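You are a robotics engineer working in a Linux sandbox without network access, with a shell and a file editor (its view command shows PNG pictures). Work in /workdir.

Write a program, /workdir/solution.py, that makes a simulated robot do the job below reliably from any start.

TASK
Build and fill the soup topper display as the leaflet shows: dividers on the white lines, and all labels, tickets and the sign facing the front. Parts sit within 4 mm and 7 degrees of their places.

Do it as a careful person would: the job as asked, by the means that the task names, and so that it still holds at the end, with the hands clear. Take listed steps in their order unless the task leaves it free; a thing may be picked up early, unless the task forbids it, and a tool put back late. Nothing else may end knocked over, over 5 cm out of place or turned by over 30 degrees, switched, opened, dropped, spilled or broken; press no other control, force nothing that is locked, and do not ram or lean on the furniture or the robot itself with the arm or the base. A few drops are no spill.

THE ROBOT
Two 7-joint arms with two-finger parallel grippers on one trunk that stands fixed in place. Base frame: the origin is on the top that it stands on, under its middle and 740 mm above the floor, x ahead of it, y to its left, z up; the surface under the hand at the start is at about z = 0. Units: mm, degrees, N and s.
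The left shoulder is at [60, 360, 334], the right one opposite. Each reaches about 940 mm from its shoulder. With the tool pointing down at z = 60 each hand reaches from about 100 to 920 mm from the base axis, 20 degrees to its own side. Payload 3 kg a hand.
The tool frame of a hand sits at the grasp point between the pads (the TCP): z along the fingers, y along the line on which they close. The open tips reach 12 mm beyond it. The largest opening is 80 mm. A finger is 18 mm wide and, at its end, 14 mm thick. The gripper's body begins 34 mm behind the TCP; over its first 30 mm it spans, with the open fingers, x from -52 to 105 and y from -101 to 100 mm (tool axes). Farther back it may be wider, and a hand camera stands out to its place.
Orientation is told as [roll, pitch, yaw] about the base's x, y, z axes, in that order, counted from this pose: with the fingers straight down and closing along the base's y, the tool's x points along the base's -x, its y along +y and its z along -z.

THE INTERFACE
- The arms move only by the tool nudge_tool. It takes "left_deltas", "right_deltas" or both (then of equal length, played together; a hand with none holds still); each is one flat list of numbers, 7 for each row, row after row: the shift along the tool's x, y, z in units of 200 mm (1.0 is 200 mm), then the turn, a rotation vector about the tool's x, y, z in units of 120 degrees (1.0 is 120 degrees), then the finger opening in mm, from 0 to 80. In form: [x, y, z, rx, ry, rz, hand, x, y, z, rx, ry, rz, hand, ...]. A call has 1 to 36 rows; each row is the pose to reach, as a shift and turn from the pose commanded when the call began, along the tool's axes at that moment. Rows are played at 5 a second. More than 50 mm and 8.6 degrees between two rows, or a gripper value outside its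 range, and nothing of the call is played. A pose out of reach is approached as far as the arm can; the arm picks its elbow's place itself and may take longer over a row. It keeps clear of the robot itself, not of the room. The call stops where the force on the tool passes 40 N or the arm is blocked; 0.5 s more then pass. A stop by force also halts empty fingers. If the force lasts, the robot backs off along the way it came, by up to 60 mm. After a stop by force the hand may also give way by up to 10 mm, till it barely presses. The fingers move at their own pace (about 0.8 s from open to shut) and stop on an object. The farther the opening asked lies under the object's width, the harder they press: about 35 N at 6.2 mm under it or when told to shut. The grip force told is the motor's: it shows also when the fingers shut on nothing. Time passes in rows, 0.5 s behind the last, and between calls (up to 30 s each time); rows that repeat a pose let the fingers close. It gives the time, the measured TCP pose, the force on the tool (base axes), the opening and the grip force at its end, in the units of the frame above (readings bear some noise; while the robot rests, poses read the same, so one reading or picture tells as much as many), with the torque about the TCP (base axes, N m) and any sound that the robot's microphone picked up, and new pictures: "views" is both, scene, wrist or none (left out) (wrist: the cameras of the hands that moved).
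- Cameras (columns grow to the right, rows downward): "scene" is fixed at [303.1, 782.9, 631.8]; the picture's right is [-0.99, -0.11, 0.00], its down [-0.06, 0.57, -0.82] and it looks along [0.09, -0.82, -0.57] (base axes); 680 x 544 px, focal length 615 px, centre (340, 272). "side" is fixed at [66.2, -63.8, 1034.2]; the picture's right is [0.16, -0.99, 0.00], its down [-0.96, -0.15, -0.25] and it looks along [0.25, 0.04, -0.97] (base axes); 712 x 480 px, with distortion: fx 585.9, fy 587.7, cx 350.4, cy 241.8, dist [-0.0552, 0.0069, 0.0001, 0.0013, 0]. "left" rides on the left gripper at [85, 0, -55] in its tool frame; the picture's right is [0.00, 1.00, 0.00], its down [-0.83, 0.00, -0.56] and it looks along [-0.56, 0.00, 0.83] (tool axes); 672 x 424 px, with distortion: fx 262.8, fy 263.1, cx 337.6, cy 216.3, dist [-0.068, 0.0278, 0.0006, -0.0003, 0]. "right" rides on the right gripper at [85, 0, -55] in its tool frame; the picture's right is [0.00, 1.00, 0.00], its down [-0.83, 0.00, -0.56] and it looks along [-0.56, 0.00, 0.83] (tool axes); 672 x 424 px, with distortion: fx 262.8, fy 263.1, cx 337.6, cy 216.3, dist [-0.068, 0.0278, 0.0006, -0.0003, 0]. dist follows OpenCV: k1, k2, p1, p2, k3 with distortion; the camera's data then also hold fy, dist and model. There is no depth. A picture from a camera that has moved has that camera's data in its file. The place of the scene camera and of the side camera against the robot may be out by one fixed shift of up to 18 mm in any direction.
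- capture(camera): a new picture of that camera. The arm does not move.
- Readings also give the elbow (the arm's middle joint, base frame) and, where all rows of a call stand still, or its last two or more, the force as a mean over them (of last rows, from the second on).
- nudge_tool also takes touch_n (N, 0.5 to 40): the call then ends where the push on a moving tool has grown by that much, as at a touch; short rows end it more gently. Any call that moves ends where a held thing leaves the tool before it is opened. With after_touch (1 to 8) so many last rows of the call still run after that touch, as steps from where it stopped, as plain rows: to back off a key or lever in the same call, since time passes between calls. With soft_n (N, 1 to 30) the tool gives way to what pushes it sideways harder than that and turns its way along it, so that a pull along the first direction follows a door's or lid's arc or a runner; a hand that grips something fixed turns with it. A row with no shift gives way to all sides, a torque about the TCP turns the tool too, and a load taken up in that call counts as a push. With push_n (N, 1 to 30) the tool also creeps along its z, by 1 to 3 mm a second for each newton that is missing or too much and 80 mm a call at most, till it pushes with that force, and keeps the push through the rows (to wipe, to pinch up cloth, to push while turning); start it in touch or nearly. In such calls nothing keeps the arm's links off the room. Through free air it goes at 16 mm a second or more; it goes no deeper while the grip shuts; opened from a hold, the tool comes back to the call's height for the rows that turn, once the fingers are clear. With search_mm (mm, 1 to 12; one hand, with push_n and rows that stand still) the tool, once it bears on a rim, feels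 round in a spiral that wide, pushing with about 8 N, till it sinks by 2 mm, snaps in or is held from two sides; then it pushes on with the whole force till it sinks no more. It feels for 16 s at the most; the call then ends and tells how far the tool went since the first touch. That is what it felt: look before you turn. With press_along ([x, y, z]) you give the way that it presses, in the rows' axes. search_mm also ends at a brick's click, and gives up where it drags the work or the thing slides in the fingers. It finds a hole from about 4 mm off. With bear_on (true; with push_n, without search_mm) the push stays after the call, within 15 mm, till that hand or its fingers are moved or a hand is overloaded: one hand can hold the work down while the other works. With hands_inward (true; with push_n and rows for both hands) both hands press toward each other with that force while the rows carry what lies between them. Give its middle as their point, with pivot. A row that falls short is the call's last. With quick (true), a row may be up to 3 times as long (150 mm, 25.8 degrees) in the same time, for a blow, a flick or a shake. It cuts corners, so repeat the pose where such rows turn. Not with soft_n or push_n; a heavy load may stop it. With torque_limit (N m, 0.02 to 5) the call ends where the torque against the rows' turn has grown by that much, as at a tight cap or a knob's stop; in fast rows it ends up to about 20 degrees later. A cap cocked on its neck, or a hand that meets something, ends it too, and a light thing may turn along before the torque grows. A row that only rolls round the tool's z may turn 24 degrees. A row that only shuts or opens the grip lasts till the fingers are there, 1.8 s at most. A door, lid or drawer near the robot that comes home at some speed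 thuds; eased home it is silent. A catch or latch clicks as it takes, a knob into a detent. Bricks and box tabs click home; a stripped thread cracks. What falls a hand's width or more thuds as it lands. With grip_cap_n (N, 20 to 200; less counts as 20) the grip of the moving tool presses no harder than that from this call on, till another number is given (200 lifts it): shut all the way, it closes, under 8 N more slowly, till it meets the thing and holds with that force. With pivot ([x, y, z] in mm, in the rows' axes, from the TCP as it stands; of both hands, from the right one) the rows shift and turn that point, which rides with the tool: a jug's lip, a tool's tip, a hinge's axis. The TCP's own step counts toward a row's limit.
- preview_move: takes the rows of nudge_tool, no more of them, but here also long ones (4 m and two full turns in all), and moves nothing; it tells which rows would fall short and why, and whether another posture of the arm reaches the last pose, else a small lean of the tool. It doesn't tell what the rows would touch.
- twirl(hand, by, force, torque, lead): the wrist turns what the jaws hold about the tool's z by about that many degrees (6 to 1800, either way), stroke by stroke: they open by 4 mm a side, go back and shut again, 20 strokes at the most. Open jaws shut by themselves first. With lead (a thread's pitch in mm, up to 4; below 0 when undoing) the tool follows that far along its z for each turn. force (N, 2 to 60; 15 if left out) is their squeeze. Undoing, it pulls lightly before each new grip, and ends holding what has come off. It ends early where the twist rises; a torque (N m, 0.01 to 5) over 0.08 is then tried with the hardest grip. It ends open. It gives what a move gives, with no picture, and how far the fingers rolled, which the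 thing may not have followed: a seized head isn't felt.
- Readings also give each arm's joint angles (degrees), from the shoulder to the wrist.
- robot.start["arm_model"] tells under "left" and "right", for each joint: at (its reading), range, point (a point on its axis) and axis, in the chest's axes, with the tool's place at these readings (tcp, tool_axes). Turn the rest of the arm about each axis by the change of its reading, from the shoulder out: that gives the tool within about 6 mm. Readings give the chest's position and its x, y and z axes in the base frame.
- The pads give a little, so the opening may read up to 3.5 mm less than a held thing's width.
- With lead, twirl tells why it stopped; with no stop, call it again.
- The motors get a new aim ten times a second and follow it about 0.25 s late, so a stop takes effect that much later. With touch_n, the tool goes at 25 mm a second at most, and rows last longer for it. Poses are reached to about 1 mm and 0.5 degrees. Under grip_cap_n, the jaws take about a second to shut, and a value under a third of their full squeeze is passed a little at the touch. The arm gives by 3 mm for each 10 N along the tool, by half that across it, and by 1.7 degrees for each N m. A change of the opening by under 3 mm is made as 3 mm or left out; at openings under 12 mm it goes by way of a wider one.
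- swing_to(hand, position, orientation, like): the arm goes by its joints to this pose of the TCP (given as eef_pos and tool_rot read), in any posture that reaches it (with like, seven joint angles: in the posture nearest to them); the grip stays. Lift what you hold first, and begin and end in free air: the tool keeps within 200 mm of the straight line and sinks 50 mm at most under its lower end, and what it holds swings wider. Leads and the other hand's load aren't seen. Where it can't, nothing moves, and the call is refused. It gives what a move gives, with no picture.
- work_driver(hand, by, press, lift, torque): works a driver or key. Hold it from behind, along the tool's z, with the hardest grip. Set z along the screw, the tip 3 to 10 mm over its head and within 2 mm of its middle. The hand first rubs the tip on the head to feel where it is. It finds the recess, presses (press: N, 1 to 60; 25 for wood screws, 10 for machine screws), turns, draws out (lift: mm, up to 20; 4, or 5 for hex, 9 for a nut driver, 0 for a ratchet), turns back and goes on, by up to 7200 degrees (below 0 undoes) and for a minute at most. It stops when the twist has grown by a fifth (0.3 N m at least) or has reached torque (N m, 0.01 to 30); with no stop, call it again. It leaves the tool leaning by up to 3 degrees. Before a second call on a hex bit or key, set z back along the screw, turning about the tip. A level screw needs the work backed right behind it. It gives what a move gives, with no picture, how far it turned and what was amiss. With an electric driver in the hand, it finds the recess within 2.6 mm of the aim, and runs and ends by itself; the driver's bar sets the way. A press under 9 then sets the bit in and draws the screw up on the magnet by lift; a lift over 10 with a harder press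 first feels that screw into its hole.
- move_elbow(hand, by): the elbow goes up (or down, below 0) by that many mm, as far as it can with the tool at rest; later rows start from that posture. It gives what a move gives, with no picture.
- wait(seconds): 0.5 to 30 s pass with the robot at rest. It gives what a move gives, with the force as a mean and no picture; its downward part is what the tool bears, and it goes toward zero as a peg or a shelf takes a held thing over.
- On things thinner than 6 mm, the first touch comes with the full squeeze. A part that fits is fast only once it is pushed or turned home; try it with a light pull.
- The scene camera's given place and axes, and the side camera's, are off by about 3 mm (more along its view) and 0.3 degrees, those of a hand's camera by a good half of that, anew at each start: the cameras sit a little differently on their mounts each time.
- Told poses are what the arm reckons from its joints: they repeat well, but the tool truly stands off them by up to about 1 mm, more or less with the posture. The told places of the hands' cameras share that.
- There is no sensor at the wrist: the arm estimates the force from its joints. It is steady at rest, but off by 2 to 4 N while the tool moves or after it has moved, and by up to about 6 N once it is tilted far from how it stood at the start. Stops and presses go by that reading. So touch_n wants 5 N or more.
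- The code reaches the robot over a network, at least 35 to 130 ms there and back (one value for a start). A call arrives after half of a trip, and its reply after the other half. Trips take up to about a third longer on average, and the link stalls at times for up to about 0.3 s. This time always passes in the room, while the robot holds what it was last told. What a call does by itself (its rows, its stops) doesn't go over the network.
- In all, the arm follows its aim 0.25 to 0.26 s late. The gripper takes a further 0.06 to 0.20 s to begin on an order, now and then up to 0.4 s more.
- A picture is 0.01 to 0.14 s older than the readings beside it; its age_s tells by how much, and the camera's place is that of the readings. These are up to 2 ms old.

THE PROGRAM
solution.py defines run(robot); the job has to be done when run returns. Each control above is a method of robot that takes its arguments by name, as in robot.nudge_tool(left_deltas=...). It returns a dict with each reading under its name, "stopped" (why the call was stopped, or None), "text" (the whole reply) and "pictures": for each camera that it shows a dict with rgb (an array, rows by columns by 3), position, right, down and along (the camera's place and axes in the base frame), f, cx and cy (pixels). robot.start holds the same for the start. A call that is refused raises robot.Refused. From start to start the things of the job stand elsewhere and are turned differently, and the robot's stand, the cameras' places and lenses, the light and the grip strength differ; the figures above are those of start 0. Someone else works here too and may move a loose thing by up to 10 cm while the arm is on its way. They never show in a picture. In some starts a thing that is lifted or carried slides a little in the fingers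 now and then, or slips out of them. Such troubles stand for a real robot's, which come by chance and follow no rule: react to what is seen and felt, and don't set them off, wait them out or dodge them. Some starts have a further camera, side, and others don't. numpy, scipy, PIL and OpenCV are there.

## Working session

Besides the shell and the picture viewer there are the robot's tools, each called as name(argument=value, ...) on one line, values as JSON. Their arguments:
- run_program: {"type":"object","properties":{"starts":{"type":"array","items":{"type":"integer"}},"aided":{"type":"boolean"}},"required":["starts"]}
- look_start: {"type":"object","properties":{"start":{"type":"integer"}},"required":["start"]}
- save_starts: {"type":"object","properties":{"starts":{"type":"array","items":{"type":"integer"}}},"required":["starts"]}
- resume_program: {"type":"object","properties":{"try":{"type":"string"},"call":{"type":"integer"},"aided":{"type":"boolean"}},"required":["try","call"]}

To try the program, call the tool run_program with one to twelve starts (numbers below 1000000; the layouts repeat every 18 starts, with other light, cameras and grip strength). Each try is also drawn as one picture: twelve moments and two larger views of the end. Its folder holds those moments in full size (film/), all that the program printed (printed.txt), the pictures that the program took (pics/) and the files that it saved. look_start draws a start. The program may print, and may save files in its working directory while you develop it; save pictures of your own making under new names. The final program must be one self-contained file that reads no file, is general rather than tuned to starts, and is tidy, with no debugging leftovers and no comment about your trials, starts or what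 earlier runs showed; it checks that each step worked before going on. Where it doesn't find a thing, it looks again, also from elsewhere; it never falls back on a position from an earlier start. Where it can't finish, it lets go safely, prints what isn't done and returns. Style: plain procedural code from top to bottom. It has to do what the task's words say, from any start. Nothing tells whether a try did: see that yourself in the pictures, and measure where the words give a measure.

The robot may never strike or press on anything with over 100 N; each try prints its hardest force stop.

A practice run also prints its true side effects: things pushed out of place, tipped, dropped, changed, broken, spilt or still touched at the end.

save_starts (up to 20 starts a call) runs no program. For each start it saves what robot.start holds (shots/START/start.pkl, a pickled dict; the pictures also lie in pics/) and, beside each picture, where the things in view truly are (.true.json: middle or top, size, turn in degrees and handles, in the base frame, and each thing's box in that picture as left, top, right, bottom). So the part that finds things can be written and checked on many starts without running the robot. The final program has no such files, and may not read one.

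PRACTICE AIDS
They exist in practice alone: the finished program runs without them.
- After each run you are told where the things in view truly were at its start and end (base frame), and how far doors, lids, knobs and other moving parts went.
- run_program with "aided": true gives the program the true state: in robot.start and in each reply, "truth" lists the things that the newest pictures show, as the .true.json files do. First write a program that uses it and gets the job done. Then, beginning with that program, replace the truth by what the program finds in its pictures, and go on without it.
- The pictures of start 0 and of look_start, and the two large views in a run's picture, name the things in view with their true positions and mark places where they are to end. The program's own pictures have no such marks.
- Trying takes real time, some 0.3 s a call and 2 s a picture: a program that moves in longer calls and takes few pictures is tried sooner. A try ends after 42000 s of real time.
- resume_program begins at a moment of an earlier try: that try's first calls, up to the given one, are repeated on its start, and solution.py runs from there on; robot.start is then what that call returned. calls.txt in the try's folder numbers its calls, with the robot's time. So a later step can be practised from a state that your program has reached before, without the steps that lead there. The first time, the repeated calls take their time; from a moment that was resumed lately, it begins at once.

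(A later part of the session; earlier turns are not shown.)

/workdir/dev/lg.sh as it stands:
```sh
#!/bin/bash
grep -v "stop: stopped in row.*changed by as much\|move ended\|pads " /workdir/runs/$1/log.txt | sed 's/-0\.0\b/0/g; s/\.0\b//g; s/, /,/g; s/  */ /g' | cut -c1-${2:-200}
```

run_program(starts=[57,65,68,69,71,55,59,62,63,64,66,70])

```text
start 57: the program ran to its end; ended at 659 s after 455 calls; force stops 0; side effects: none; picture: runs/032_start57/film.png
truly, at the start (base frame, mm): lane divider middle [286.0, 307.0, 29.0], turned -97.0 degrees; lane divider middle [282.0, 265.0, 29.0], turned -97.0 degrees; lane divider middle [277.0, 224.0, 29.0], turned -97.0 degrees; lane divider middle [272.0, 182.0, 29.0], turned -97.0 degrees; header sign middle [379.0, 233.0, 83.0], turned -97.0 degrees; herb salt carton middle [201.0, 103.0, 31.0], turned -92.0 degrees; herb salt carton middle [276.0, -152.0, 31.0], turned -47.0 degrees; green price ticket middle [182.0, 256.0, 30.0], turned -97.0 degrees; crouton carton middle [244.0, -11.0, 46.0], turned -135.0 degrees; crouton carton middle [578.0, -326.0, 46.0], turned -1.0 degrees; yellow price ticket middle [189.0, 318.0, 30.0], turned -97.0 degrees; chili oil bottle middle [470.0, -190.0, 53.0], turned -67.0 degrees; chili oil bottle middle [408.0, -356.0, 53.0], turned 51.0 degrees; red price ticket middle [174.0, 193.0, 30.0], turned -97.0 degrees; leaflet middle [652.0, 128.0, 133.0], turned -89.0 degrees; display base middle [418.0, 8.0, 20.0], turned -90.0 degrees
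truly, at the end (base frame, mm): lane divider middle [417.0, -64.0, 31.0], turned -90.0 degrees; lane divider middle [417.0, -28.0, 31.0], turned -90.0 degrees; lane divider middle [417.0, 32.0, 31.0], turned -90.0 degrees; lane divider middle [417.0, 80.0, 31.0], turned -90.0 degrees; header sign middle [495.0, 8.0, 85.0], turned -90.0 degrees; herb salt carton middle [438.0, -46.0, 43.0], turned -90.0 degrees; herb salt carton middle [397.0, -46.0, 43.0], turned -90.0 degrees; green price ticket middle [339.0, -46.0, 32.0], turned -90.0 degrees; crouton carton middle [396.0, 1.0, 58.0], turned -90.0 degrees; crouton carton middle [439.0, 2.0, 58.0], turned -90.0 degrees; yellow price ticket middle [339.0, 2.0, 32.0], turned -90.0 degrees; chili oil bottle middle [439.0, 57.0, 65.0], turned -89.0 degrees; chili oil bottle middle [397.0, 55.0, 65.0], turned -90.0 degrees; red price ticket middle [339.0, 56.0, 32.0], turned -90.0 degrees; drying board middle [298.0, 800.0, 20.0], turned -90.0 degrees; cover plate middle [243.0, 840.0, 15.0], turned -90.0 degrees

start 65: the program ran to its end; ended at 871 s after 550 calls; force stops 0; side effects: none; picture: runs/032_start65/film.png
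truly, at the start (base frame, mm): lane divider middle [301.0, 313.0, 29.0], turned -83.0 degrees; lane divider middle [307.0, 271.0, 29.0], turned -83.0 degrees; lane divider middle [312.0, 229.0, 29.0], turned -83.0 degrees; lane divider middle [317.0, 188.0, 29.0], turned -83.0 degrees; header sign middle [409.0, 263.0, 83.0], turned -83.0 degrees; herb salt carton middle [229.0, 1.0, 31.0], turned 130.0 degrees; herb salt carton middle [112.0, -232.0, 31.0], turned 145.0 degrees; green price ticket middle [212.0, 238.0, 30.0], turned -83.0 degrees; crouton carton middle [386.0, -224.0, 46.0], turned 106.0 degrees; crouton carton middle [294.0, -196.0, 46.0], turned -70.0 degrees; yellow price ticket middle [204.0, 300.0, 30.0], turned -83.0 degrees; chili oil bottle middle [433.0, -460.0, 53.0], turned -167.0 degrees; chili oil bottle middle [159.0, -41.0, 53.0], turned -42.0 degrees; red price ticket middle [220.0, 175.0, 30.0], turned -83.0 degrees; leaflet middle [617.0, -30.0, 133.0], turned -89.0 degrees; display base middle [368.0, -42.0, 20.0], turned -90.0 degrees
truly, at the end (base frame, mm): lane divider middle [368.0, -114.0, 31.0], turned -90.0 degrees; lane divider middle [368.0, -78.0, 31.0], turned -90.0 degrees; lane divider middle [367.0, -18.0, 31.0], turned -90.0 degrees; lane divider middle [367.0, 30.0, 31.0], turned -90.0 degrees; header sign middle [443.0, -42.0, 85.0], turned -90.0 degrees; herb salt carton middle [387.0, -95.0, 43.0], turned -90.0 degrees; herb salt carton middle [346.0, -97.0, 43.0], turned -90.0 degrees; green price ticket middle [289.0, -96.0, 32.0], turned -90.0 degrees; crouton carton middle [389.0, -48.0, 58.0], turned -90.0 degrees; crouton carton middle [346.0, -47.0, 58.0], turned -90.0 degrees; yellow price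 ticket middle [289.0, -48.0, 32.0], turned -90.0 degrees; chili oil bottle middle [347.0, 7.0, 65.0], turned -89.0 degrees; chili oil bottle middle [390.0, 4.0, 65.0], turned -91.0 degrees; red price ticket middle [289.0, 6.0, 32.0], turned -90.0 degrees

start 68: the program ran to its end; ended at 749 s after 478 calls; force stops 0; side effects: none; picture: runs/032_start68/film.png
truly, at the start (base frame, mm): lane divider middle [297.0, 364.0, 29.0], turned -109.0 degrees; lane divider middle [284.0, 324.0, 29.0], turned -109.0 degrees; lane divider middle [270.0, 285.0, 29.0], turned -109.0 degrees; lane divider middle [257.0, 245.0, 29.0], turned -109.0 degrees; header sign middle [372.0, 272.0, 83.0], turned -109.0 degrees; herb salt carton middle [279.0, -108.0, 31.0], turned 36.0 degrees; herb salt carton middle [317.0, -212.0, 31.0], turned -108.0 degrees; green price ticket middle [184.0, 336.0, 30.0], turned -109.0 degrees; crouton carton middle [417.0, -246.0, 46.0], turned 167.0 degrees; crouton carton middle [405.0, -369.0, 46.0], turned -119.0 degrees; yellow price ticket middle [205.0, 396.0, 30.0], turned -109.0 degrees; chili oil bottle middle [359.0, -138.0, 53.0], turned 32.0 degrees; chili oil bottle middle [218.0, -217.0, 53.0], turned -35.0 degrees; red price ticket middle [164.0, 276.0, 30.0], turned -109.0 degrees; leaflet middle [619.0, 91.0, 133.0], turned -88.0 degrees; display base middle [368.0, 58.0, 20.0], turned -90.0 degrees
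truly, at the end (base frame, mm): lane divider middle [367.0, -14.0, 31.0], turned -90.0 degrees; lane divider middle [367.0, 22.0, 31.0], turned -90.0 degrees; lane divider middle [368.0, 82.0, 31.0], turned -90.0 degrees; lane divider middle [368.0, 130.0, 31.0], turned 90.0 degrees; header sign middle [445.0, 58.0, 85.0], turned -90.0 degrees; herb salt carton middle [390.0, 4.0, 43.0], turned -90.0 degrees; herb salt carton middle [346.0, 3.0, 43.0], turned -90.0 degrees; green price ticket middle [289.0, 4.0, 32.0], turned -90.0 degrees; crouton carton middle [391.0, 51.0, 58.0], turned -90.0 degrees; crouton carton middle [346.0, 52.0, 58.0], turned -90.0 degrees; yellow price ticket middle [288.0, 52.0, 32.0], turned -90.0 degrees; chili oil bottle middle [389.0, 107.0, 65.0], turned -89.0 degrees; chili oil bottle middle [348.0, 107.0, 65.0], turned -90.0 degrees; red price ticket middle [289.0, 106.0, 32.0], turned -90.0 degrees

start 69: the program ran to its end; ended at 927 s after 599 calls; force stops 0; side effects: none; picture: runs/032_start69/film.png
truly, at the start (base frame, mm): lane divider middle [185.0, 230.0, 29.0], turned -88.0 degrees; lane divider middle [186.0, 188.0, 29.0], turned -88.0 degrees; lane divider middle [188.0, 146.0, 29.0], turned -88.0 degrees; lane divider middle [189.0, 104.0, 29.0], turned -88.0 degrees; header sign middle [287.0, 171.0, 83.0], turned -88.0 degrees; herb salt carton middle [402.0, -366.0, 31.0], turned -86.0 degrees; herb salt carton middle [223.0, -401.0, 31.0], turned 121.0 degrees; green price ticket middle [89.0, 164.0, 30.0], turned -88.0 degrees; crouton carton middle [79.0, -106.0, 46.0], turned -136.0 degrees; crouton carton middle [81.0, -238.0, 46.0], turned -12.0 degrees; yellow price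 ticket middle [87.0, 227.0, 30.0], turned -88.0 degrees; chili oil bottle middle [186.0, -252.0, 53.0], turned 149.0 degrees; chili oil bottle middle [346.0, -243.0, 53.0], turned -119.0 degrees; red price ticket middle [91.0, 101.0, 30.0], turned -88.0 degrees; leaflet middle [510.0, 25.0, 133.0], turned -97.0 degrees; display base middle [268.0, -42.0, 20.0], turned -90.0 degrees
truly, at the end (base frame, mm): lane divider middle [268.0, -114.0, 31.0], turned -90.0 degrees; lane divider middle [268.0, -78.0, 31.0], turned -90.0 degrees; lane divider middle [268.0, -18.0, 31.0], turned -90.0 degrees; lane divider middle [268.0, 30.0, 31.0], turned -90.0 degrees; header sign middle [343.0, -41.0, 85.0], turned -90.0 degrees; herb salt carton middle [289.0, -97.0, 43.0], turned -90.0 degrees; herb salt carton middle [247.0, -96.0, 43.0], turned -90.0 degrees; green price ticket middle [189.0, -96.0, 32.0], turned -90.0 degrees; crouton carton middle [290.0, -48.0, 58.0], turned -90.0 degrees; crouton carton middle [247.0, -47.0, 58.0], turned -90.0 degrees; yellow price ticket middle [189.0, -48.0, 32.0], turned -90.0 degrees; chili oil bottle middle [246.0, 5.0, 65.0], turned -91.0 degrees; chili oil bottle middle [288.0, 6.0, 65.0], turned -90.0 degrees; red price ticket middle [189.0, 6.0, 32.0], turned -90.0 degrees

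start 71: the program ran to its end; ended at 707 s after 453 calls; force stops 0; side effects: none; picture: runs/032_start71/film.png
truly, at the start (base frame, mm): lane divider middle [329.0, 345.0, 29.0], turned -107.0 degrees; lane divider middle [317.0, 305.0, 29.0], turned -107.0 degrees; lane divider middle [304.0, 265.0, 29.0], turned -107.0 degrees; lane divider middle [291.0, 225.0, 29.0], turned -107.0 degrees; header sign middle [406.0, 255.0, 83.0], turned -107.0 degrees; herb salt carton middle [211.0, -99.0, 31.0], turned 65.0 degrees; herb salt carton middle [283.0, -77.0, 31.0], turned 64.0 degrees; green price ticket middle [217.0, 315.0, 30.0], turned -107.0 degrees; crouton carton middle [327.0, -438.0, 46.0], turned 119.0 degrees; crouton carton middle [345.0, -188.0, 46.0], turned -163.0 degrees; yellow price ticket middle [236.0, 375.0, 30.0], turned -107.0 degrees; chili oil bottle middle [283.0, 23.0, 53.0], turned 9.0 degrees; chili oil bottle middle [394.0, -303.0, 53.0], turned -99.0 degrees; red price ticket middle [198.0, 255.0, 30.0], turned -107.0 degrees; leaflet middle [652.0, -125.0, 133.0], turned -84.0 degrees; display base middle [418.0, 8.0, 20.0], turned -90.0 degrees
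truly, at the end (base frame, mm): lane divider middle [417.0, -64.0, 31.0], turned -90.0 degrees; lane divider middle [417.0, -28.0, 31.0], turned -90.0 degrees; lane divider middle [417.0, 33.0, 31.0], turned -90.0 degrees; lane divider middle [417.0, 80.0, 31.0], turned -90.0 degrees; header sign middle [493.0, 8.0, 85.0], turned -90.0 degrees; herb salt carton middle [398.0, -47.0, 43.0], turned -90.0 degrees; herb salt carton middle [439.0, -45.0, 43.0], turned -90.0 degrees; green price ticket middle [339.0, -46.0, 32.0], turned -90.0 degrees; crouton carton middle [396.0, 4.0, 58.0], turned -90.0 degrees; crouton carton middle [440.0, 3.0, 58.0], turned -90.0 degrees; yellow price ticket middle [339.0, 2.0, 32.0], turned -90.0 degrees; chili oil bottle middle [439.0, 56.0, 65.0], turned -90.0 degrees; chili oil bottle middle [396.0, 58.0, 65.0], turned -89.0 degrees; red price ticket middle [339.0, 56.0, 32.0], turned -90.0 degrees; drying board middle [298.0, 800.0, 20.0], turned -90.0 degrees

start 55: the program ran to its end; ended at 659 s after 445 calls; force stops 0; side effects: none; picture: runs/032_start55/film.png
truly, at the start (base frame, mm): lane divider middle [363.0, 312.0, 29.0], turned -95.0 degrees; lane divider middle [359.0, 270.0, 29.0], turned -95.0 degrees; lane divider middle [355.0, 228.0, 29.0], turned -95.0 degrees; lane divider middle [351.0, 186.0, 29.0], turned -95.0 degrees; header sign middle [457.0, 239.0, 83.0], turned -95.0 degrees; herb salt carton middle [257.0, -46.0, 31.0], turned 2.0 degrees; herb salt carton middle [459.0, -130.0, 31.0], turned 4.0 degrees; green price ticket middle [259.0, 258.0, 30.0], turned -95.0 degrees; crouton carton middle [362.0, -149.0, 46.0], turned 70.0 degrees; crouton carton middle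 [458.0, -331.0, 46.0], turned -45.0 degrees; yellow price ticket middle [265.0, 321.0, 30.0], turned -95.0 degrees; chili oil bottle middle [460.0, -203.0, 53.0], turned 155.0 degrees; chili oil bottle middle [555.0, -295.0, 53.0], turned -112.0 degrees; red price ticket middle [253.0, 195.0, 30.0], turned -95.0 degrees; leaflet middle [645.0, -5.0, 133.0], turned -96.0 degrees; parts block middle [357.0, 249.0, 18.0], turned -95.0 degrees
truly, at the end (base frame, mm): lane divider middle [417.0, -64.0, 31.0], turned -90.0 degrees; lane divider middle [417.0, -28.0, 31.0], turned -90.0 degrees; lane divider middle [417.0, 32.0, 31.0], turned -90.0 degrees; lane divider middle [418.0, 80.0, 31.0], turned -90.0 degrees; header sign middle [493.0, 8.0, 85.0], turned -90.0 degrees; herb salt carton middle [440.0, -46.0, 43.0], turned -90.0 degrees; herb salt carton middle [396.0, -46.0, 43.0], turned -90.0 degrees; green price ticket middle [339.0, -46.0, 32.0], turned -90.0 degrees; crouton carton middle [440.0, 3.0, 58.0], turned -90.0 degrees; crouton carton middle [397.0, 2.0, 58.0], turned -90.0 degrees; yellow price ticket middle [338.0, 3.0, 32.0], turned -90.0 degrees; chili oil bottle middle [441.0, 57.0, 65.0], turned -89.0 degrees; chili oil bottle middle [396.0, 57.0, 65.0], turned -88.0 degrees; red price ticket middle [339.0, 56.0, 32.0], turned -90.0 degrees

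start 59: the program ran to its end; ended at 882 s after 582 calls; force stops 0; side effects: none; picture: runs/032_start59/film.png
truly, at the start (base frame, mm): lane divider middle [298.0, 305.0, 29.0], turned -64.0 degrees; lane divider middle [316.0, 267.0, 29.0], turned -64.0 degrees; lane divider middle [334.0, 230.0, 29.0], turned -64.0 degrees; lane divider middle [353.0, 192.0, 29.0], turned -64.0 degrees; header sign middle [416.0, 292.0, 83.0], turned -64.0 degrees; herb salt carton middle [226.0, -106.0, 31.0], turned -129.0 degrees; herb salt carton middle [327.0, -287.0, 31.0], turned -123.0 degrees; green price ticket middle [237.0, 206.0, 30.0], turned -64.0 degrees; crouton carton middle [320.0, -485.0, 46.0], turned -130.0 degrees; crouton carton middle [105.0, -223.0, 46.0], turned 158.0 degrees; yellow price ticket middle [210.0, 263.0, 30.0], turned -64.0 degrees; chili oil bottle middle [401.0, -398.0, 53.0], turned 138.0 degrees; chili oil bottle middle [317.0, -190.0, 53.0], turned 106.0 degrees; red price ticket middle [265.0, 149.0, 30.0], turned -64.0 degrees; leaflet middle [613.0, -151.0, 133.0], turned -96.0 degrees; display base middle [368.0, -42.0, 20.0], turned -90.0 degrees
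truly, at the end (base frame, mm): lane divider middle [368.0, -114.0, 31.0], turned -90.0 degrees; lane divider middle [368.0, -78.0, 31.0], turned -90.0 degrees; lane divider middle [368.0, -18.0, 31.0], turned -90.0 degrees; lane divider middle [369.0, 31.0, 31.0], turned -90.0 degrees; header sign middle [444.0, -42.0, 85.0], turned -90.0 degrees; herb salt carton middle [389.0, -95.0, 43.0], turned -90.0 degrees; herb salt carton middle [347.0, -96.0, 43.0], turned -90.0 degrees; green price ticket middle [289.0, -96.0, 32.0], turned -90.0 degrees; crouton carton middle [389.0, -46.0, 58.0], turned -90.0 degrees; crouton carton middle [346.0, -47.0, 58.0], turned -90.0 degrees; yellow price ticket middle [289.0, -48.0, 32.0], turned -90.0 degrees; chili oil bottle middle [347.0, 8.0, 65.0], turned -89.0 degrees; chili oil bottle middle [390.0, 7.0, 65.0], turned -91.0 degrees; red price ticket middle [289.0, 6.0, 32.0], turned -90.0 degrees; drying board middle [248.0, 750.0, 20.0], turned -90.0 degrees

start 62: the program ran to its end; ended at 747 s after 497 calls; force stops 0; side effects: none; picture: runs/032_start62/film.png
truly, at the start (base frame, mm): lane divider middle [347.0, 330.0, 29.0], turned -103.0 degrees; lane divider middle [338.0, 289.0, 29.0], turned -103.0 degrees; lane divider middle [328.0, 248.0, 29.0], turned -103.0 degrees; lane divider middle [319.0, 207.0, 29.0], turned -103.0 degrees; header sign middle [431.0, 246.0, 83.0], turned -103.0 degrees; herb salt carton middle [381.0, -397.0, 31.0], turned -125.0 degrees; herb salt carton middle [529.0, -282.0, 31.0], turned 124.0 degrees; green price ticket middle [237.0, 291.0, 30.0], turned -103.0 degrees; crouton carton middle [340.0, -185.0, 46.0], turned -153.0 degrees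; crouton carton middle [256.0, -169.0, 46.0], turned -173.0 degrees; yellow price ticket middle [252.0, 352.0, 30.0], turned -103.0 degrees; chili oil bottle middle [220.0, -382.0, 53.0], turned 93.0 degrees; chili oil bottle middle [193.0, -46.0, 53.0], turned 179.0 degrees; red price ticket middle [223.0, 229.0, 30.0], turned -103.0 degrees; leaflet middle [674.0, 64.0, 133.0], turned -93.0 degrees; parts block middle [333.0, 268.0, 18.0], turned -103.0 degrees
truly, at the end (base frame, mm): lane divider middle [418.0, -64.0, 31.0], turned -90.0 degrees; lane divider middle [419.0, -28.0, 31.0], turned -90.0 degrees; lane divider middle [417.0, 80.0, 31.0], turned 90.0 degrees; lane divider middle [417.0, 32.0, 31.0], turned -90.0 degrees; header sign middle [491.0, 9.0, 85.0], turned -90.0 degrees; herb salt carton middle [438.0, -46.0, 43.0], turned -90.0 degrees; herb salt carton middle [397.0, -45.0, 43.0], turned -90.0 degrees; green price ticket middle [339.0, -46.0, 32.0], turned -90.0 degrees; crouton carton middle [439.0, 2.0, 58.0], turned -90.0 degrees; crouton carton middle [396.0, 3.0, 58.0], turned -90.0 degrees; yellow price ticket middle [340.0, 3.0, 32.0], turned -90.0 degrees; chili oil bottle middle [396.0, 57.0, 65.0], turned -89.0 degrees; chili oil bottle middle [440.0, 55.0, 65.0], turned -91.0 degrees; red price ticket middle [340.0, 56.0, 32.0], turned -90.0 degrees; drying board middle [298.0, 800.0, 20.0], turned -90.0 degrees

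start 63: the program ran to its end; ended at 625 s after 400 calls; force stops 0; side effects: none; picture: runs/032_start63/film.png
truly, at the start (base frame, mm): lane divider middle [362.0, 353.0, 29.0], turned -70.0 degrees; lane divider middle [377.0, 314.0, 29.0], turned -70.0 degrees; lane divider middle [391.0, 274.0, 29.0], turned -70.0 degrees; lane divider middle [406.0, 235.0, 29.0], turned -70.0 degrees; header sign middle [478.0, 329.0, 83.0], turned -70.0 degrees; herb salt carton middle [300.0, -163.0, 31.0], turned -73.0 degrees; herb salt carton middle [161.0, -27.0, 31.0], turned -150.0 degrees; green price ticket middle [292.0, 260.0, 30.0], turned -70.0 degrees; crouton carton middle [422.0, -417.0, 46.0], turned -27.0 degrees; crouton carton middle [573.0, -340.0, 46.0], turned -158.0 degrees; yellow price ticket middle [270.0, 319.0, 30.0], turned -70.0 degrees; chili oil bottle middle [204.0, -286.0, 53.0], turned 34.0 degrees; chili oil bottle middle [425.0, -249.0, 53.0], turned 89.0 degrees; red price ticket middle [314.0, 201.0, 30.0], turned -70.0 degrees; parts block middle [384.0, 294.0, 18.0], turned -70.0 degrees; leaflet middle [678.0, -10.0, 133.0], turned -91.0 degrees
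truly, at the end (base frame, mm): lane divider middle [418.0, -63.0, 31.0], turned -90.0 degrees; lane divider middle [417.0, -28.0, 31.0], turned -90.0 degrees; lane divider middle [417.0, 32.0, 31.0], turned -90.0 degrees; lane divider middle [418.0, 81.0, 31.0], turned -90.0 degrees; header sign middle [493.0, 9.0, 85.0], turned -90.0 degrees; herb salt carton middle [395.0, -45.0, 43.0], turned -90.0 degrees; herb salt carton middle [439.0, -46.0, 43.0], turned -90.0 degrees; green price ticket middle [338.0, -45.0, 32.0], turned -90.0 degrees; crouton carton middle [396.0, 2.0, 58.0], turned -90.0 degrees; crouton carton middle [440.0, 3.0, 58.0], turned -90.0 degrees; yellow price ticket middle [339.0, 2.0, 32.0], turned -90.0 degrees; chili oil bottle middle [397.0, 56.0, 65.0], turned -89.0 degrees; chili oil bottle middle [441.0, 57.0, 65.0], turned -91.0 degrees; red price ticket middle [339.0, 56.0, 32.0], turned -90.0 degrees; drying board middle [298.0, 800.0, 20.0], turned -90.0 degrees

start 64: the program ran to its end; ended at 679 s after 443 calls; force stops 0; side effects: none; picture: runs/032_start64/film.png
truly, at the start (base frame, mm): lane divider middle [280.0, 310.0, 29.0], turned -75.0 degrees; lane divider middle [291.0, 270.0, 29.0], turned -75.0 degrees; lane divider middle [302.0, 229.0, 29.0], turned -75.0 degrees; lane divider middle [312.0, 189.0, 29.0], turned -75.0 degrees; header sign middle [394.0, 275.0, 83.0], turned -75.0 degrees; herb salt carton middle [430.0, -320.0, 31.0], turned 39.0 degrees; herb salt carton middle [460.0, -244.0, 31.0], turned -140.0 degrees; green price ticket middle [202.0, 225.0, 30.0], turned -75.0 degrees; crouton carton middle [302.0, -422.0, 46.0], turned -140.0 degrees; crouton carton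 middle [388.0, -243.0, 46.0], turned 57.0 degrees; yellow price ticket middle [186.0, 285.0, 30.0], turned -75.0 degrees; chili oil bottle middle [181.0, -135.0, 53.0], turned -1.0 degrees; chili oil bottle middle [510.0, -355.0, 53.0], turned 77.0 degrees; red price ticket middle [218.0, 164.0, 30.0], turned -75.0 degrees; leaflet middle [608.0, 16.0, 133.0], turned -86.0 degrees; display base middle [368.0, -42.0, 20.0], turned -90.0 degrees
truly, at the end (base frame, mm): lane divider middle [369.0, -114.0, 31.0], turned -90.0 degrees; lane divider middle [367.0, -78.0, 31.0], turned -90.0 degrees; lane divider middle [367.0, -18.0, 31.0], turned -90.0 degrees; lane divider middle [367.0, 30.0, 31.0], turned -90.0 degrees; header sign middle [444.0, -42.0, 85.0], turned -90.0 degrees; herb salt carton middle [390.0, -96.0, 43.0], turned -90.0 degrees; herb salt carton middle [347.0, -96.0, 43.0], turned -90.0 degrees; green price ticket middle [289.0, -97.0, 32.0], turned -90.0 degrees; crouton carton middle [347.0, -49.0, 58.0], turned -90.0 degrees; crouton carton middle [389.0, -48.0, 58.0], turned -90.0 degrees; yellow price ticket middle [289.0, -48.0, 32.0], turned -90.0 degrees; chili oil bottle middle [347.0, 6.0, 65.0], turned -91.0 degrees; chili oil bottle middle [389.0, 6.0, 65.0], turned -92.0 degrees; red price ticket middle [289.0, 6.0, 32.0], turned -90.0 degrees

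start 66: the program ran to its end; ended at 686 s after 436 calls; force stops 1, the hardest at 40 N; side effects: none; picture: runs/032_start66/film.png
truly, at the start (base frame, mm): lane divider middle [374.0, 336.0, 29.0], turned -103.0 degrees; lane divider middle [365.0, 295.0, 29.0], turned -103.0 degrees; lane divider middle [355.0, 255.0, 29.0], turned -103.0 degrees; lane divider middle [345.0, 214.0, 29.0], turned -103.0 degrees; header sign middle [457.0, 252.0, 83.0], turned -103.0 degrees; herb salt carton middle [430.0, -139.0, 31.0], turned -145.0 degrees; herb salt carton middle [317.0, -165.0, 31.0], turned 18.0 degrees; green price ticket middle [264.0, 298.0, 30.0], turned -103.0 degrees; crouton carton middle [235.0, -347.0, 46.0], turned -105.0 degrees; crouton carton middle [455.0, -278.0, 46.0], turned -158.0 degrees; yellow price ticket middle [279.0, 359.0, 30.0], turned -103.0 degrees; chili oil bottle middle [412.0, -381.0, 53.0], turned -140.0 degrees; chili oil bottle middle [661.0, -313.0, 53.0], turned -36.0 degrees; red price ticket middle [250.0, 237.0, 30.0], turned -103.0 degrees; leaflet middle [668.0, 16.0, 133.0], turned -88.0 degrees; parts block middle [360.0, 275.0, 18.0], turned -103.0 degrees
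truly, at the end (base frame, mm): lane divider middle [417.0, -64.0, 31.0], turned -90.0 degrees; lane divider middle [417.0, -29.0, 31.0], turned -90.0 degrees; lane divider middle [417.0, 32.0, 31.0], turned -90.0 degrees; lane divider middle [418.0, 80.0, 31.0], turned -90.0 degrees; header sign middle [493.0, 8.0, 85.0], turned -90.0 degrees; herb salt carton middle [439.0, -46.0, 43.0], turned -90.0 degrees; herb salt carton middle [397.0, -46.0, 43.0], turned -90.0 degrees; green price ticket middle [339.0, -47.0, 32.0], turned -90.0 degrees; crouton carton middle [397.0, 1.0, 58.0], turned -90.0 degrees; crouton carton middle [439.0, 3.0, 58.0], turned -90.0 degrees; yellow price ticket middle [339.0, 2.0, 32.0], turned -90.0 degrees; chili oil bottle middle [397.0, 56.0, 65.0], turned -88.0 degrees; chili oil bottle middle [440.0, 57.0, 65.0], turned -89.0 degrees; red price ticket middle [340.0, 56.0, 32.0], turned -90.0 degrees; drying board middle [298.0, 800.0, 20.0], turned -90.0 degrees

start 70: the program ran to its end; ended at 936 s after 567 calls; force stops 0; side effects: none; picture: runs/032_start70/film.png
truly, at the start (base frame, mm): lane divider middle [372.0, 312.0, 29.0], turned -80.0 degrees; lane divider middle [379.0, 271.0, 29.0], turned -80.0 degrees; lane divider middle [386.0, 229.0, 29.0], turned -80.0 degrees; lane divider middle [393.0, 188.0, 29.0], turned -80.0 degrees; header sign middle [481.0, 267.0, 83.0], turned -80.0 degrees; herb salt carton middle [529.0, -196.0, 31.0], turned -57.0 degrees; herb salt carton middle [205.0, -215.0, 31.0], turned 159.0 degrees; green price ticket middle [286.0, 233.0, 30.0], turned -80.0 degrees; crouton carton middle [510.0, -402.0, 46.0], turned 176.0 degrees; crouton carton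 middle [250.0, -98.0, 46.0], turned 12.0 degrees; yellow price ticket middle [275.0, 295.0, 30.0], turned -80.0 degrees; chili oil bottle middle [455.0, -258.0, 53.0], turned 129.0 degrees; chili oil bottle middle [221.0, -314.0, 53.0], turned 120.0 degrees; red price ticket middle [297.0, 171.0, 30.0], turned -80.0 degrees; leaflet middle [675.0, 12.0, 133.0], turned -93.0 degrees; parts block middle [382.0, 250.0, 18.0], turned -80.0 degrees
truly, at the end (base frame, mm): lane divider middle [418.0, -114.0, 31.0], turned -90.0 degrees; lane divider middle [418.0, -78.0, 31.0], turned -90.0 degrees; lane divider middle [418.0, -18.0, 31.0], turned -90.0 degrees; lane divider middle [419.0, 30.0, 31.0], turned -90.0 degrees; header sign middle [495.0, -42.0, 85.0], turned -90.0 degrees; herb salt carton middle [397.0, -96.0, 43.0], turned -90.0 degrees; herb salt carton middle [440.0, -96.0, 43.0], turned -90.0 degrees; green price ticket middle [339.0, -96.0, 32.0], turned -90.0 degrees; crouton carton middle [396.0, -47.0, 58.0], turned -90.0 degrees; crouton carton middle [439.0, -48.0, 58.0], turned -90.0 degrees; yellow price ticket middle [339.0, -48.0, 32.0], turned -90.0 degrees; chili oil bottle middle [439.0, 6.0, 65.0], turned -89.0 degrees; chili oil bottle middle [397.0, 6.0, 65.0], turned -91.0 degrees; red price ticket middle [339.0, 6.0, 32.0], turned -90.0 degrees; drying board middle [298.0, 750.0, 20.0], turned -90.0 degrees; cover plate middle [243.0, 790.0, 15.0], turned -90.0 degrees
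```

```bash
cd /workdir && ls && ls dev && cat dev/build.py && cat dev/ev.sh && ls runs 2>/dev/null | tail -20
```

```text
dev
pics
runs
shots
solution.py
start0
view
__pycache__
bases.json
bot.pkl
bottles.pkl
build.py
calls.py
cam.py
col.py
dall.sh
dims.py
dims2.py
dry.py
e1.py
e10.py
e11.py
e12.py
e13.py
e14.py
e2.py
e3.py
e4.py
e5.py
e6.py
e7.py
e8.py
e9.py
ed.py
ev.sh
exp_drop.py
exp_move.py
fall.py
fsum.sh
held.py
ik.pkl
ikdata.py
ikfit.py
leaf.py
lg.sh
lib.py
load.py
lost
lost.py
m14.pkl
mc.py
mk.py
mont.py
off.py
old
ortho.py
p0_head.py
p1_geom.py
p2_shapes.py
p3_move.py
p4_see.py
p5_room.py
p6_find.py
p7_plan.py
p8_do.py
par.sh
posture.py
prev.pkl
rec.py
replay.py
sol_012.py
t1.py
t10.py
t11.py
t12.py
t13.py
t14.py
t15.py
t16.py
t17.py
t18.py
t19.py
t2.py
t20.py
t21.py
t22.py
t23.py
t24.py
t25.py
t26.py
t27.py
t28.py
t29.py
t3.py
t30.py
t31.py
t32.py
t33.py
t34.py
t35.py
t36.py
t37.py
t4.py
t40.py
t41.py
t42.py
t43.py
t44.py
t45.py
t46.py
t47.py
t48.py
t49.py
t5.py
t50.py
t51.py
t52.py
t53.py
t54.py
t55.py
t56.py
t57.py
t58.py
t59.py
t6.py
t60.py
t61.py
t62.py
t63.py
t64.py
t65.py
t66.py
t67.py
t68.py
t69.py
t7.py
t70.py
t71.py
t72.py
t73.py
t74.py
t8.py
t9.py
tile.py
unrolled.pkl
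x_probe.py
x_survey.py
import glob,sys
src='\n\n'.join(open(f).read() for f in sorted(glob.glob('/workdir/dev/p[0-9]_*.py')))
if 'final' in sys.argv: src='\n'.join(l for l in src.split('\n') if not l.rstrip().endswith('#dev'))
else: src+='\n\n'+open('/workdir/dev/rec.py').read()
open('/workdir/solution.py','w').write(src); compile(src,'solution.py','exec'); print(len(src.split('\n')),'lines')
#!/bin/bash
# events of a run
/workdir/dev/lg.sh $1 400 | grep "SLIP\|PASS\|SWUNG\|Not done\|SLID\|refound\|SETBACK\|STAND\|not there\|aside\|put away\|AGAIN\|stop:.*\(limit\|block\|left the\)\|DRAG\|dragged\|searched\|Error\|REFUSED" | grep -v "left the fingers" | sed 's/stop: stopped in row/stop/; s/(the readings.*//; s/ the force on the tool passed its limit//' | uniq -f1 | cut -c1-${2:-130}
030_start12
030_start16
030_start5
030_start9
031_start1
031_start10
031_start12
031_start8
032_start55
032_start57
032_start59
032_start62
032_start63
032_start64
032_start65
032_start66
032_start68
032_start69
032_start70
032_start71
```

```bash
cd /workdir && for s in 55 57 59 62 63 64 65 66 68 69 70 71; do echo "== $s $(wc -l < runs/032_start$s/calls.txt)"; dev/ev.sh 032_start$s; done
```

```text
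== 55 445
[127] SLIDE left [356.3,227.9,25,0,0,-5.5] [376.3,227.9,25,0,0,-5.5]
[244] aside: crouton carton [363,-148.6,0]
[363] STEP chili bottle [21.5,48] 542 AGAIN
== 57 455
[127] SLIDE right [278.1,223.2,25,0,0,-6.8] [363.9,224.2,25,0,0,-18.8]
[143] aside: crouton carton [242.7,-11.2,0]
[255] SLIDE right [364,226.3,25,0,0,-18.6] [277.9,226.2,25,0,0,-6.7]
[431] held sign 1 SLID [0,-1,2]
[436] held sign 1 SLID [0,0,2]
== 59 582
[31] searched: [0.6,0.4,0.8] [-0.8,1.3,0.8]
[111] searched: [-0.4,-0.2,1.2] [-0.6,0,3]
[135] held yellow ticket 1 SLID [-2,6,0]
[137] held yellow ticket 2 SLID [-2,6,0]
[168] aside: chili bottle [318.5,-190,0]
[182] held chili bottle 1 SLID [0,5,-1]
[184] held chili bottle 2 SLID [0,5,-1]
[452] STEP chili bottle [-21.5,48] 662.5 AGAIN
[455] aside: crouton carton [346.8,-47,11.8]
[455] aside: chili bottle [350.7,6.5,10.4]
[470] held chili bottle 1 SLID [-2,4,-2]
[472] held chili bottle 2 SLID [-2,4,-2]
[506] STEP chili bottle [21.5,48] 757.1 AGAIN
== 62 496
[28] stop 11 (right hand): the held thing left the tool; the commanded pose is now the measured one
[28] SLIP divider [419.3,79,146.8] 0
[43] refound divider [421,77.1,40.4] up [-0.2,0,1] None 
[43] STAND UP divider
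[55] held divider 1 SLID [-1,3,-1]
[57] held divider 2 SLID [-1,3,-1]
[179] SLIDE right [328.9,249.1,25,0,0,-13.4] [368.9,249.1,25,0,0,-13.4]
[210] searched: [-0.2,-0.3,0.5] [0.6,-0.9,-0.1]
[262] searched: [0.1,-0.8,0.3] [0.3,-0.6,1.5]
[275] SLIDE right [367.7,250.6,25,0,0,-13.7] [328.5,250.6,25,0,0,-13.6]
[407] held chili bottle 1 SLID [-1,6,0]
[409] held chili bottle 2 SLID [-1,6,0]
[449] REFUSED swing_to it found no way there; nothing moved
== 63 399
[146] searched: [0.5,-0.9,-0.7] [-0.5,-0.5,1.8]
[349] REFUSED swing_to it found no way there; nothing moved
[379] held sign 1 SLID [-2,3,3]
== 64 443
[115] searched: [-3.6,-0.7,3.9] [-0.6,1.1,2.1]
[129] SLIDE right [301.7,229.2,25,0,0,14.4] [315.8,200.7,25,0,0,26.4]
[232] SLIDE right [315.3,201,25,0,0,26.1] [302.4,228.9,25,0,0,14.4]
== 65 550
[98] aside: crouton carton [385.6,-223.4,0]
[112] stop 14 (right hand): the held thing left the tool; the commanded pose is now the measured one
[112] SLIP crouton carton [393.4,-262.4,23.5] 29.4
[131] refound crouton carton [391.2,-254.3,47.3] up [0,0,1] None 
[160] SLIDE right [313,229.6,25,0,0,7.5] [337.2,200.6,25,0,0,19.5]
[263] SLIDE right [334,200.4,25,0,0,19.3] [311,229.5,25,0,0,7.8]
[314] aside: crouton carton [294.1,-195.6,0]
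[525] held sign 1 SLID [0,2,2]
== 66 435
[152] stop 2 (right hand): at 40 N 
[152] searched: [-0.7,0.6,0.6] [-2,0.1,1]
[180] searched: [0.2,-1.3,0.3] [-1.8,0.3,0.1]
[302] REFUSED swing_to it found no way there; nothing moved
[349] STEP chili bottle [21.5,48] 556.6 AGAIN
[416] held sign 1 SLID [0,0,2]
== 68 478
[121] SLIDE right [270.8,284.2,25,0,0,-18.8] [375.1,253.2,25,0,0,-6.8]
[151] searched: [0.4,-1.3,1.1] [1.5,-0.6,1.2]
[212] SLIDE right [375.4,256.3,25,0,0,-6.9] [271.2,287.8,25,0,0,-18.8]
[250] aside: chili bottle [218.9,-218,0]
[280] aside: chili bottle [359.6,-139,0]
[455] held sign 1 SLID [0,3,-4]
[457] held sign 2 SLID [0,3,-4]
[464] searched: [1.7,1.4,-3.4] [0.7,0.5,3.5]
== 69 598
[120] SLIDE right [188,144.9,25,0,0,2.1] [292.3,160.5,25,0,0,14.1]
[152] searched: [-0.3,-2.4,1] [-1.7,2.2,0.1]
[162] aside: crouton carton [77.6,-108.1,0]
[214] searched: [0.7,-0.5,0.9] [-3.7,0.1,-1]
[251] SLIDE right [289.6,162.3,25,0,0,13.9] [186.6,146.5,25,0,0,2.1]
[306] REFUSED swing_to it found no way there; nothing moved
[371] SETBACK the crouton carton cannot be reached
[384] SWUNG left [65,-16,2,166,-15,20,41] [39,8,1,120,0,51,41]
[390] SETBACK the crouton carton cannot be reached
[397] SWUNG left [39,8,1,120,0,51,41] [39,8,1,121,0,50,41]
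[403] aside: chili bottle [185.4,-253.9,0]
[438] SETBACK the crouton carton cannot be reached
[439] SWUNG left [64,-16,3,166,-14,19,40] [38,8,2,120,0,51,41]
== 70 564
[149] aside: crouton carton [249.9,-97.2,0]
[187] stop 5 (right hand): the held thing left the tool; the commanded pose is now the measured one
[187] SLIP green ticket [294.9,175.4,69.8] 0
[208] REFUSED swing_to it found no way there; nothing moved
[219] refound green ticket [275.3,290.6,33.8] up [0,-0.9,-0.4] None 
[219] STAND UP green ticket
[234] PASS green ticket right [398.5,-15.4,297,-0.1,-37.4,89.7] [398.5,14.2,303.8,0.1,-37.4,-90.4]
[244] put away green ticket [284.8,236,10.8] 28.1
[244] put away green ticket [274,298.1,10.8] 50.3
[248] held green ticket 1 SLID [0,4,1]
[250] held green ticket 2 SLID [0,4,1]
[277] refound green ticket [272.6,297.4,30.8] up [0.1,0,1] block 
[407] stop 4 (left hand): the held thing left the tool; the commanded pose is now the measured one
[407] SLIP crouton carton [230.3,-16.1,73.4] 27.8
[423] refound crouton carton [192.3,-14.3,46.1] up [0,0,1] None 
[489] held chili bottle 1 SLID [-1,3,0]
[491] held chili bottle 2 SLID [-1,3,0]
[517] REFUSED swing_to it found no way there; nothing moved
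== 71 452
[122] SLIDE right [304.9,264.8,25,0,0,-17.6] [364.9,234.8,25,0,0,-17.6]
[138] aside: chili bottle [284.9,24.3,0]
[196] REFUSED swing_to it found no way there; nothing moved
[244] SLIDE right [363,237.2,25,0,0,-17.7] [305.4,267.5,25,0,0,-17.7]
[433] held sign 1 SLID [0,1,2]
```

```bash
cd /workdir && python3 dev/build.py final && cp solution.py dev/old/final033.py && grep -n "log(\|#dev\|truth\|open(\|import \|print(" solution.py; awk 'length>120' solution.py | wc -l; python3 -m pyflakes solution.py 2>&1 | head; python3 - <<'E'
import ast,re
s=open('/workdir/solution.py').read()
t=ast.parse(s)
names=[]
for n in t.body:
    if isinstance(n,(ast.FunctionDef,ast.ClassDef)): names.append(n.name)
    elif isinstance(n,ast.Assign):
        for x in ast.walk(n):
            if isinstance(x,ast.Name) and isinstance(x.ctx,ast.Store): names.append(x.id)
for n in names:
    if len(re.findall(r'\b'+n+r'\b',s))<2: print('unused',n)
import collections
print([k for k,v in collections.Counter(n.name for n in t.body if isinstance(n,ast.FunctionDef)).items() if v>1])
E
grep -n "#" solution.py | cut -c1-170 | head -120
```

```text
2514 lines
8:from contextlib import suppress
9:from functools import lru_cache
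10:from itertools import islice
11:from types import SimpleNamespace
13:import cv2
14:import numpy as np
15:from scipy.ndimage import gaussian_filter1d, maximum_filter1d
16:from scipy.optimize import linear_sum_assignment
17:from scipy.spatial import cKDTree
18:from scipy.spatial.distance import cdist
19:from scipy.spatial.transform import Rotation
1465:            found.append(Record(pose=pose, cost=-score - 0.3 * np.log(match * seen + 1)))
2494:        print("Not done: nothing is built, for the base, the leaflet or the block is not to be seen.")
2513:        print("Not done:", ", ".join(left) or "the last check", "(%s)" % trouble if trouble else "")
0
python3.13: No module named pyflakes
[]
35:# ---------------------------------------------------------------- geometry
170:# ---------------------------------------------------------------- the things and their places
172:DOWN = np.diag([-1.0, 1.0, -1.0, 1.0])  # the tool with all three angles at zero
179:        "wood": (27, 8, 0.2)}  # hue, its leeway, least saturation
181:FLOOR = 12.0  # top of the base plate
186:LABEL = 66.3  # how far a bottle's label reaches round to either side of its front
189:RAILS = frame([(0, y, BLOCK_TOP) for y in (-63, -21, 21, 63)])  # where the block holds the dividers,
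190:HOLDERS = frame([(-98, y, BLOCK_TOP) for y in (-63, 0, 63)])  # the tickets
191:STAND = frame((98, 0, BLOCK_TOP))  # and the sign
193:BACK_WALL, RIGHT_WALL, LEFT_EDGE, FRONT_EDGE = 375.0, -600.0, 600.0, -400.0  # of the bench, from the base
234:    kind.edges = kind.edges[~((x > 52) & (x < 54) & (z > 20))]  # where the teeth meet the walls
299:    body.spots = body.spots[body.spots[:, 2] < 82]  # the cap hides the neck
300:    grips = [grip for bearing in range(-180, 180, 20)  # the label's edge shows best from a little aside
390:# ---------------------------------------------------------------- moving the arms
567:# ---------------------------------------------------------------- seeing
569:STANDING = (25, 25, 0.8, 0.2, 0.2, 20)  # how far x, y, z and the three angles may be from the guess
570:BLUR = {"paper": 2.0, "white": 1.2}  # pixels: faint colours are taken from more of them
652:        elif colour == "white":  # bright, or in shade warmer than the grey around it, or before the wooden block
824:        lit = np.clip((green - 0.45) / 0.3, 0, 1)  # in deep shade the oil is as grey as the label
983:# ---------------------------------------------------------------- keeping clear of things
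985:SAG = 12.0  # a load may hang this much lower than it is known to
990:    rows = [(-22, 22, -101, 101, -80, -34, 5), (-31, 31, -101, 101, -112, -65, 5),  # body
992:            (-46, 46, -90, 90, -155, -110, 5), (-52, 52, -52, 52, -290, -150, 5)]  # wrist
1237:# ---------------------------------------------------------------- finding the things
1243:ALL_ROUND = (0, 100, -100, 180, 50, -50, 140, -140)  # bearings to look from
1466:    if found and kind in TICKETS.values():  # which end is up shows only in the lettering
1488:    if thing.kind is DIVIDER:  # it looks the same every way round
1551:    if found[0][1] < 0.85 and thing.kind is DIVIDER:  # one end may rest on a tooth
1580:    elif colour_match(cell, views, thing, thing.pose)[1] < 150:  # it shows too little of its colour to be measured
1669:# ---------------------------------------------------------------- choosing a hand and a grip
1671:RELEASE = 9.0  # how much wider than a thing the fingers open to let it go
1672:WIDE = 26.0  # and to take it from the other hand
1673:LAID = 5.0  # the last stretch down to the bench is found by feel when a thing is laid down
1674:FOOT_GUARD = 112.0  # the robot keeps a hand about this far from the axis of an arm's foot
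1675:IN_THE_AIR = Record(pose=np.eye(4))  # carries the seats to which things are only lifted
1917:    if not is_upright(attitude):  # a hand that sets it up leans, and needs more room
2064:# ---------------------------------------------------------------- picking up and setting down
2066:SHIFTS = ((0, 0), (0, 0), (1.5, 1.5), (-1.5, -1.5), (1.5, -1.5), (-1.5, 1.5))  # of the tries at a seat
2076:    turn = np.degrees(np.arctan2(off[0, 2], off[2, 2]))  # in all other ways the fingers line it up
2222:        lose(thing)  # how it has come to lie has to be seen anew
2309:        path = station_now(cell, hand) + np.outer(np.linspace(0, 1, 31), end - start)  # slowly, to follow a slope
2374:                lose(thing)  # which way it faces has to be seen anew
2382:# ---------------------------------------------------------------- the job
```

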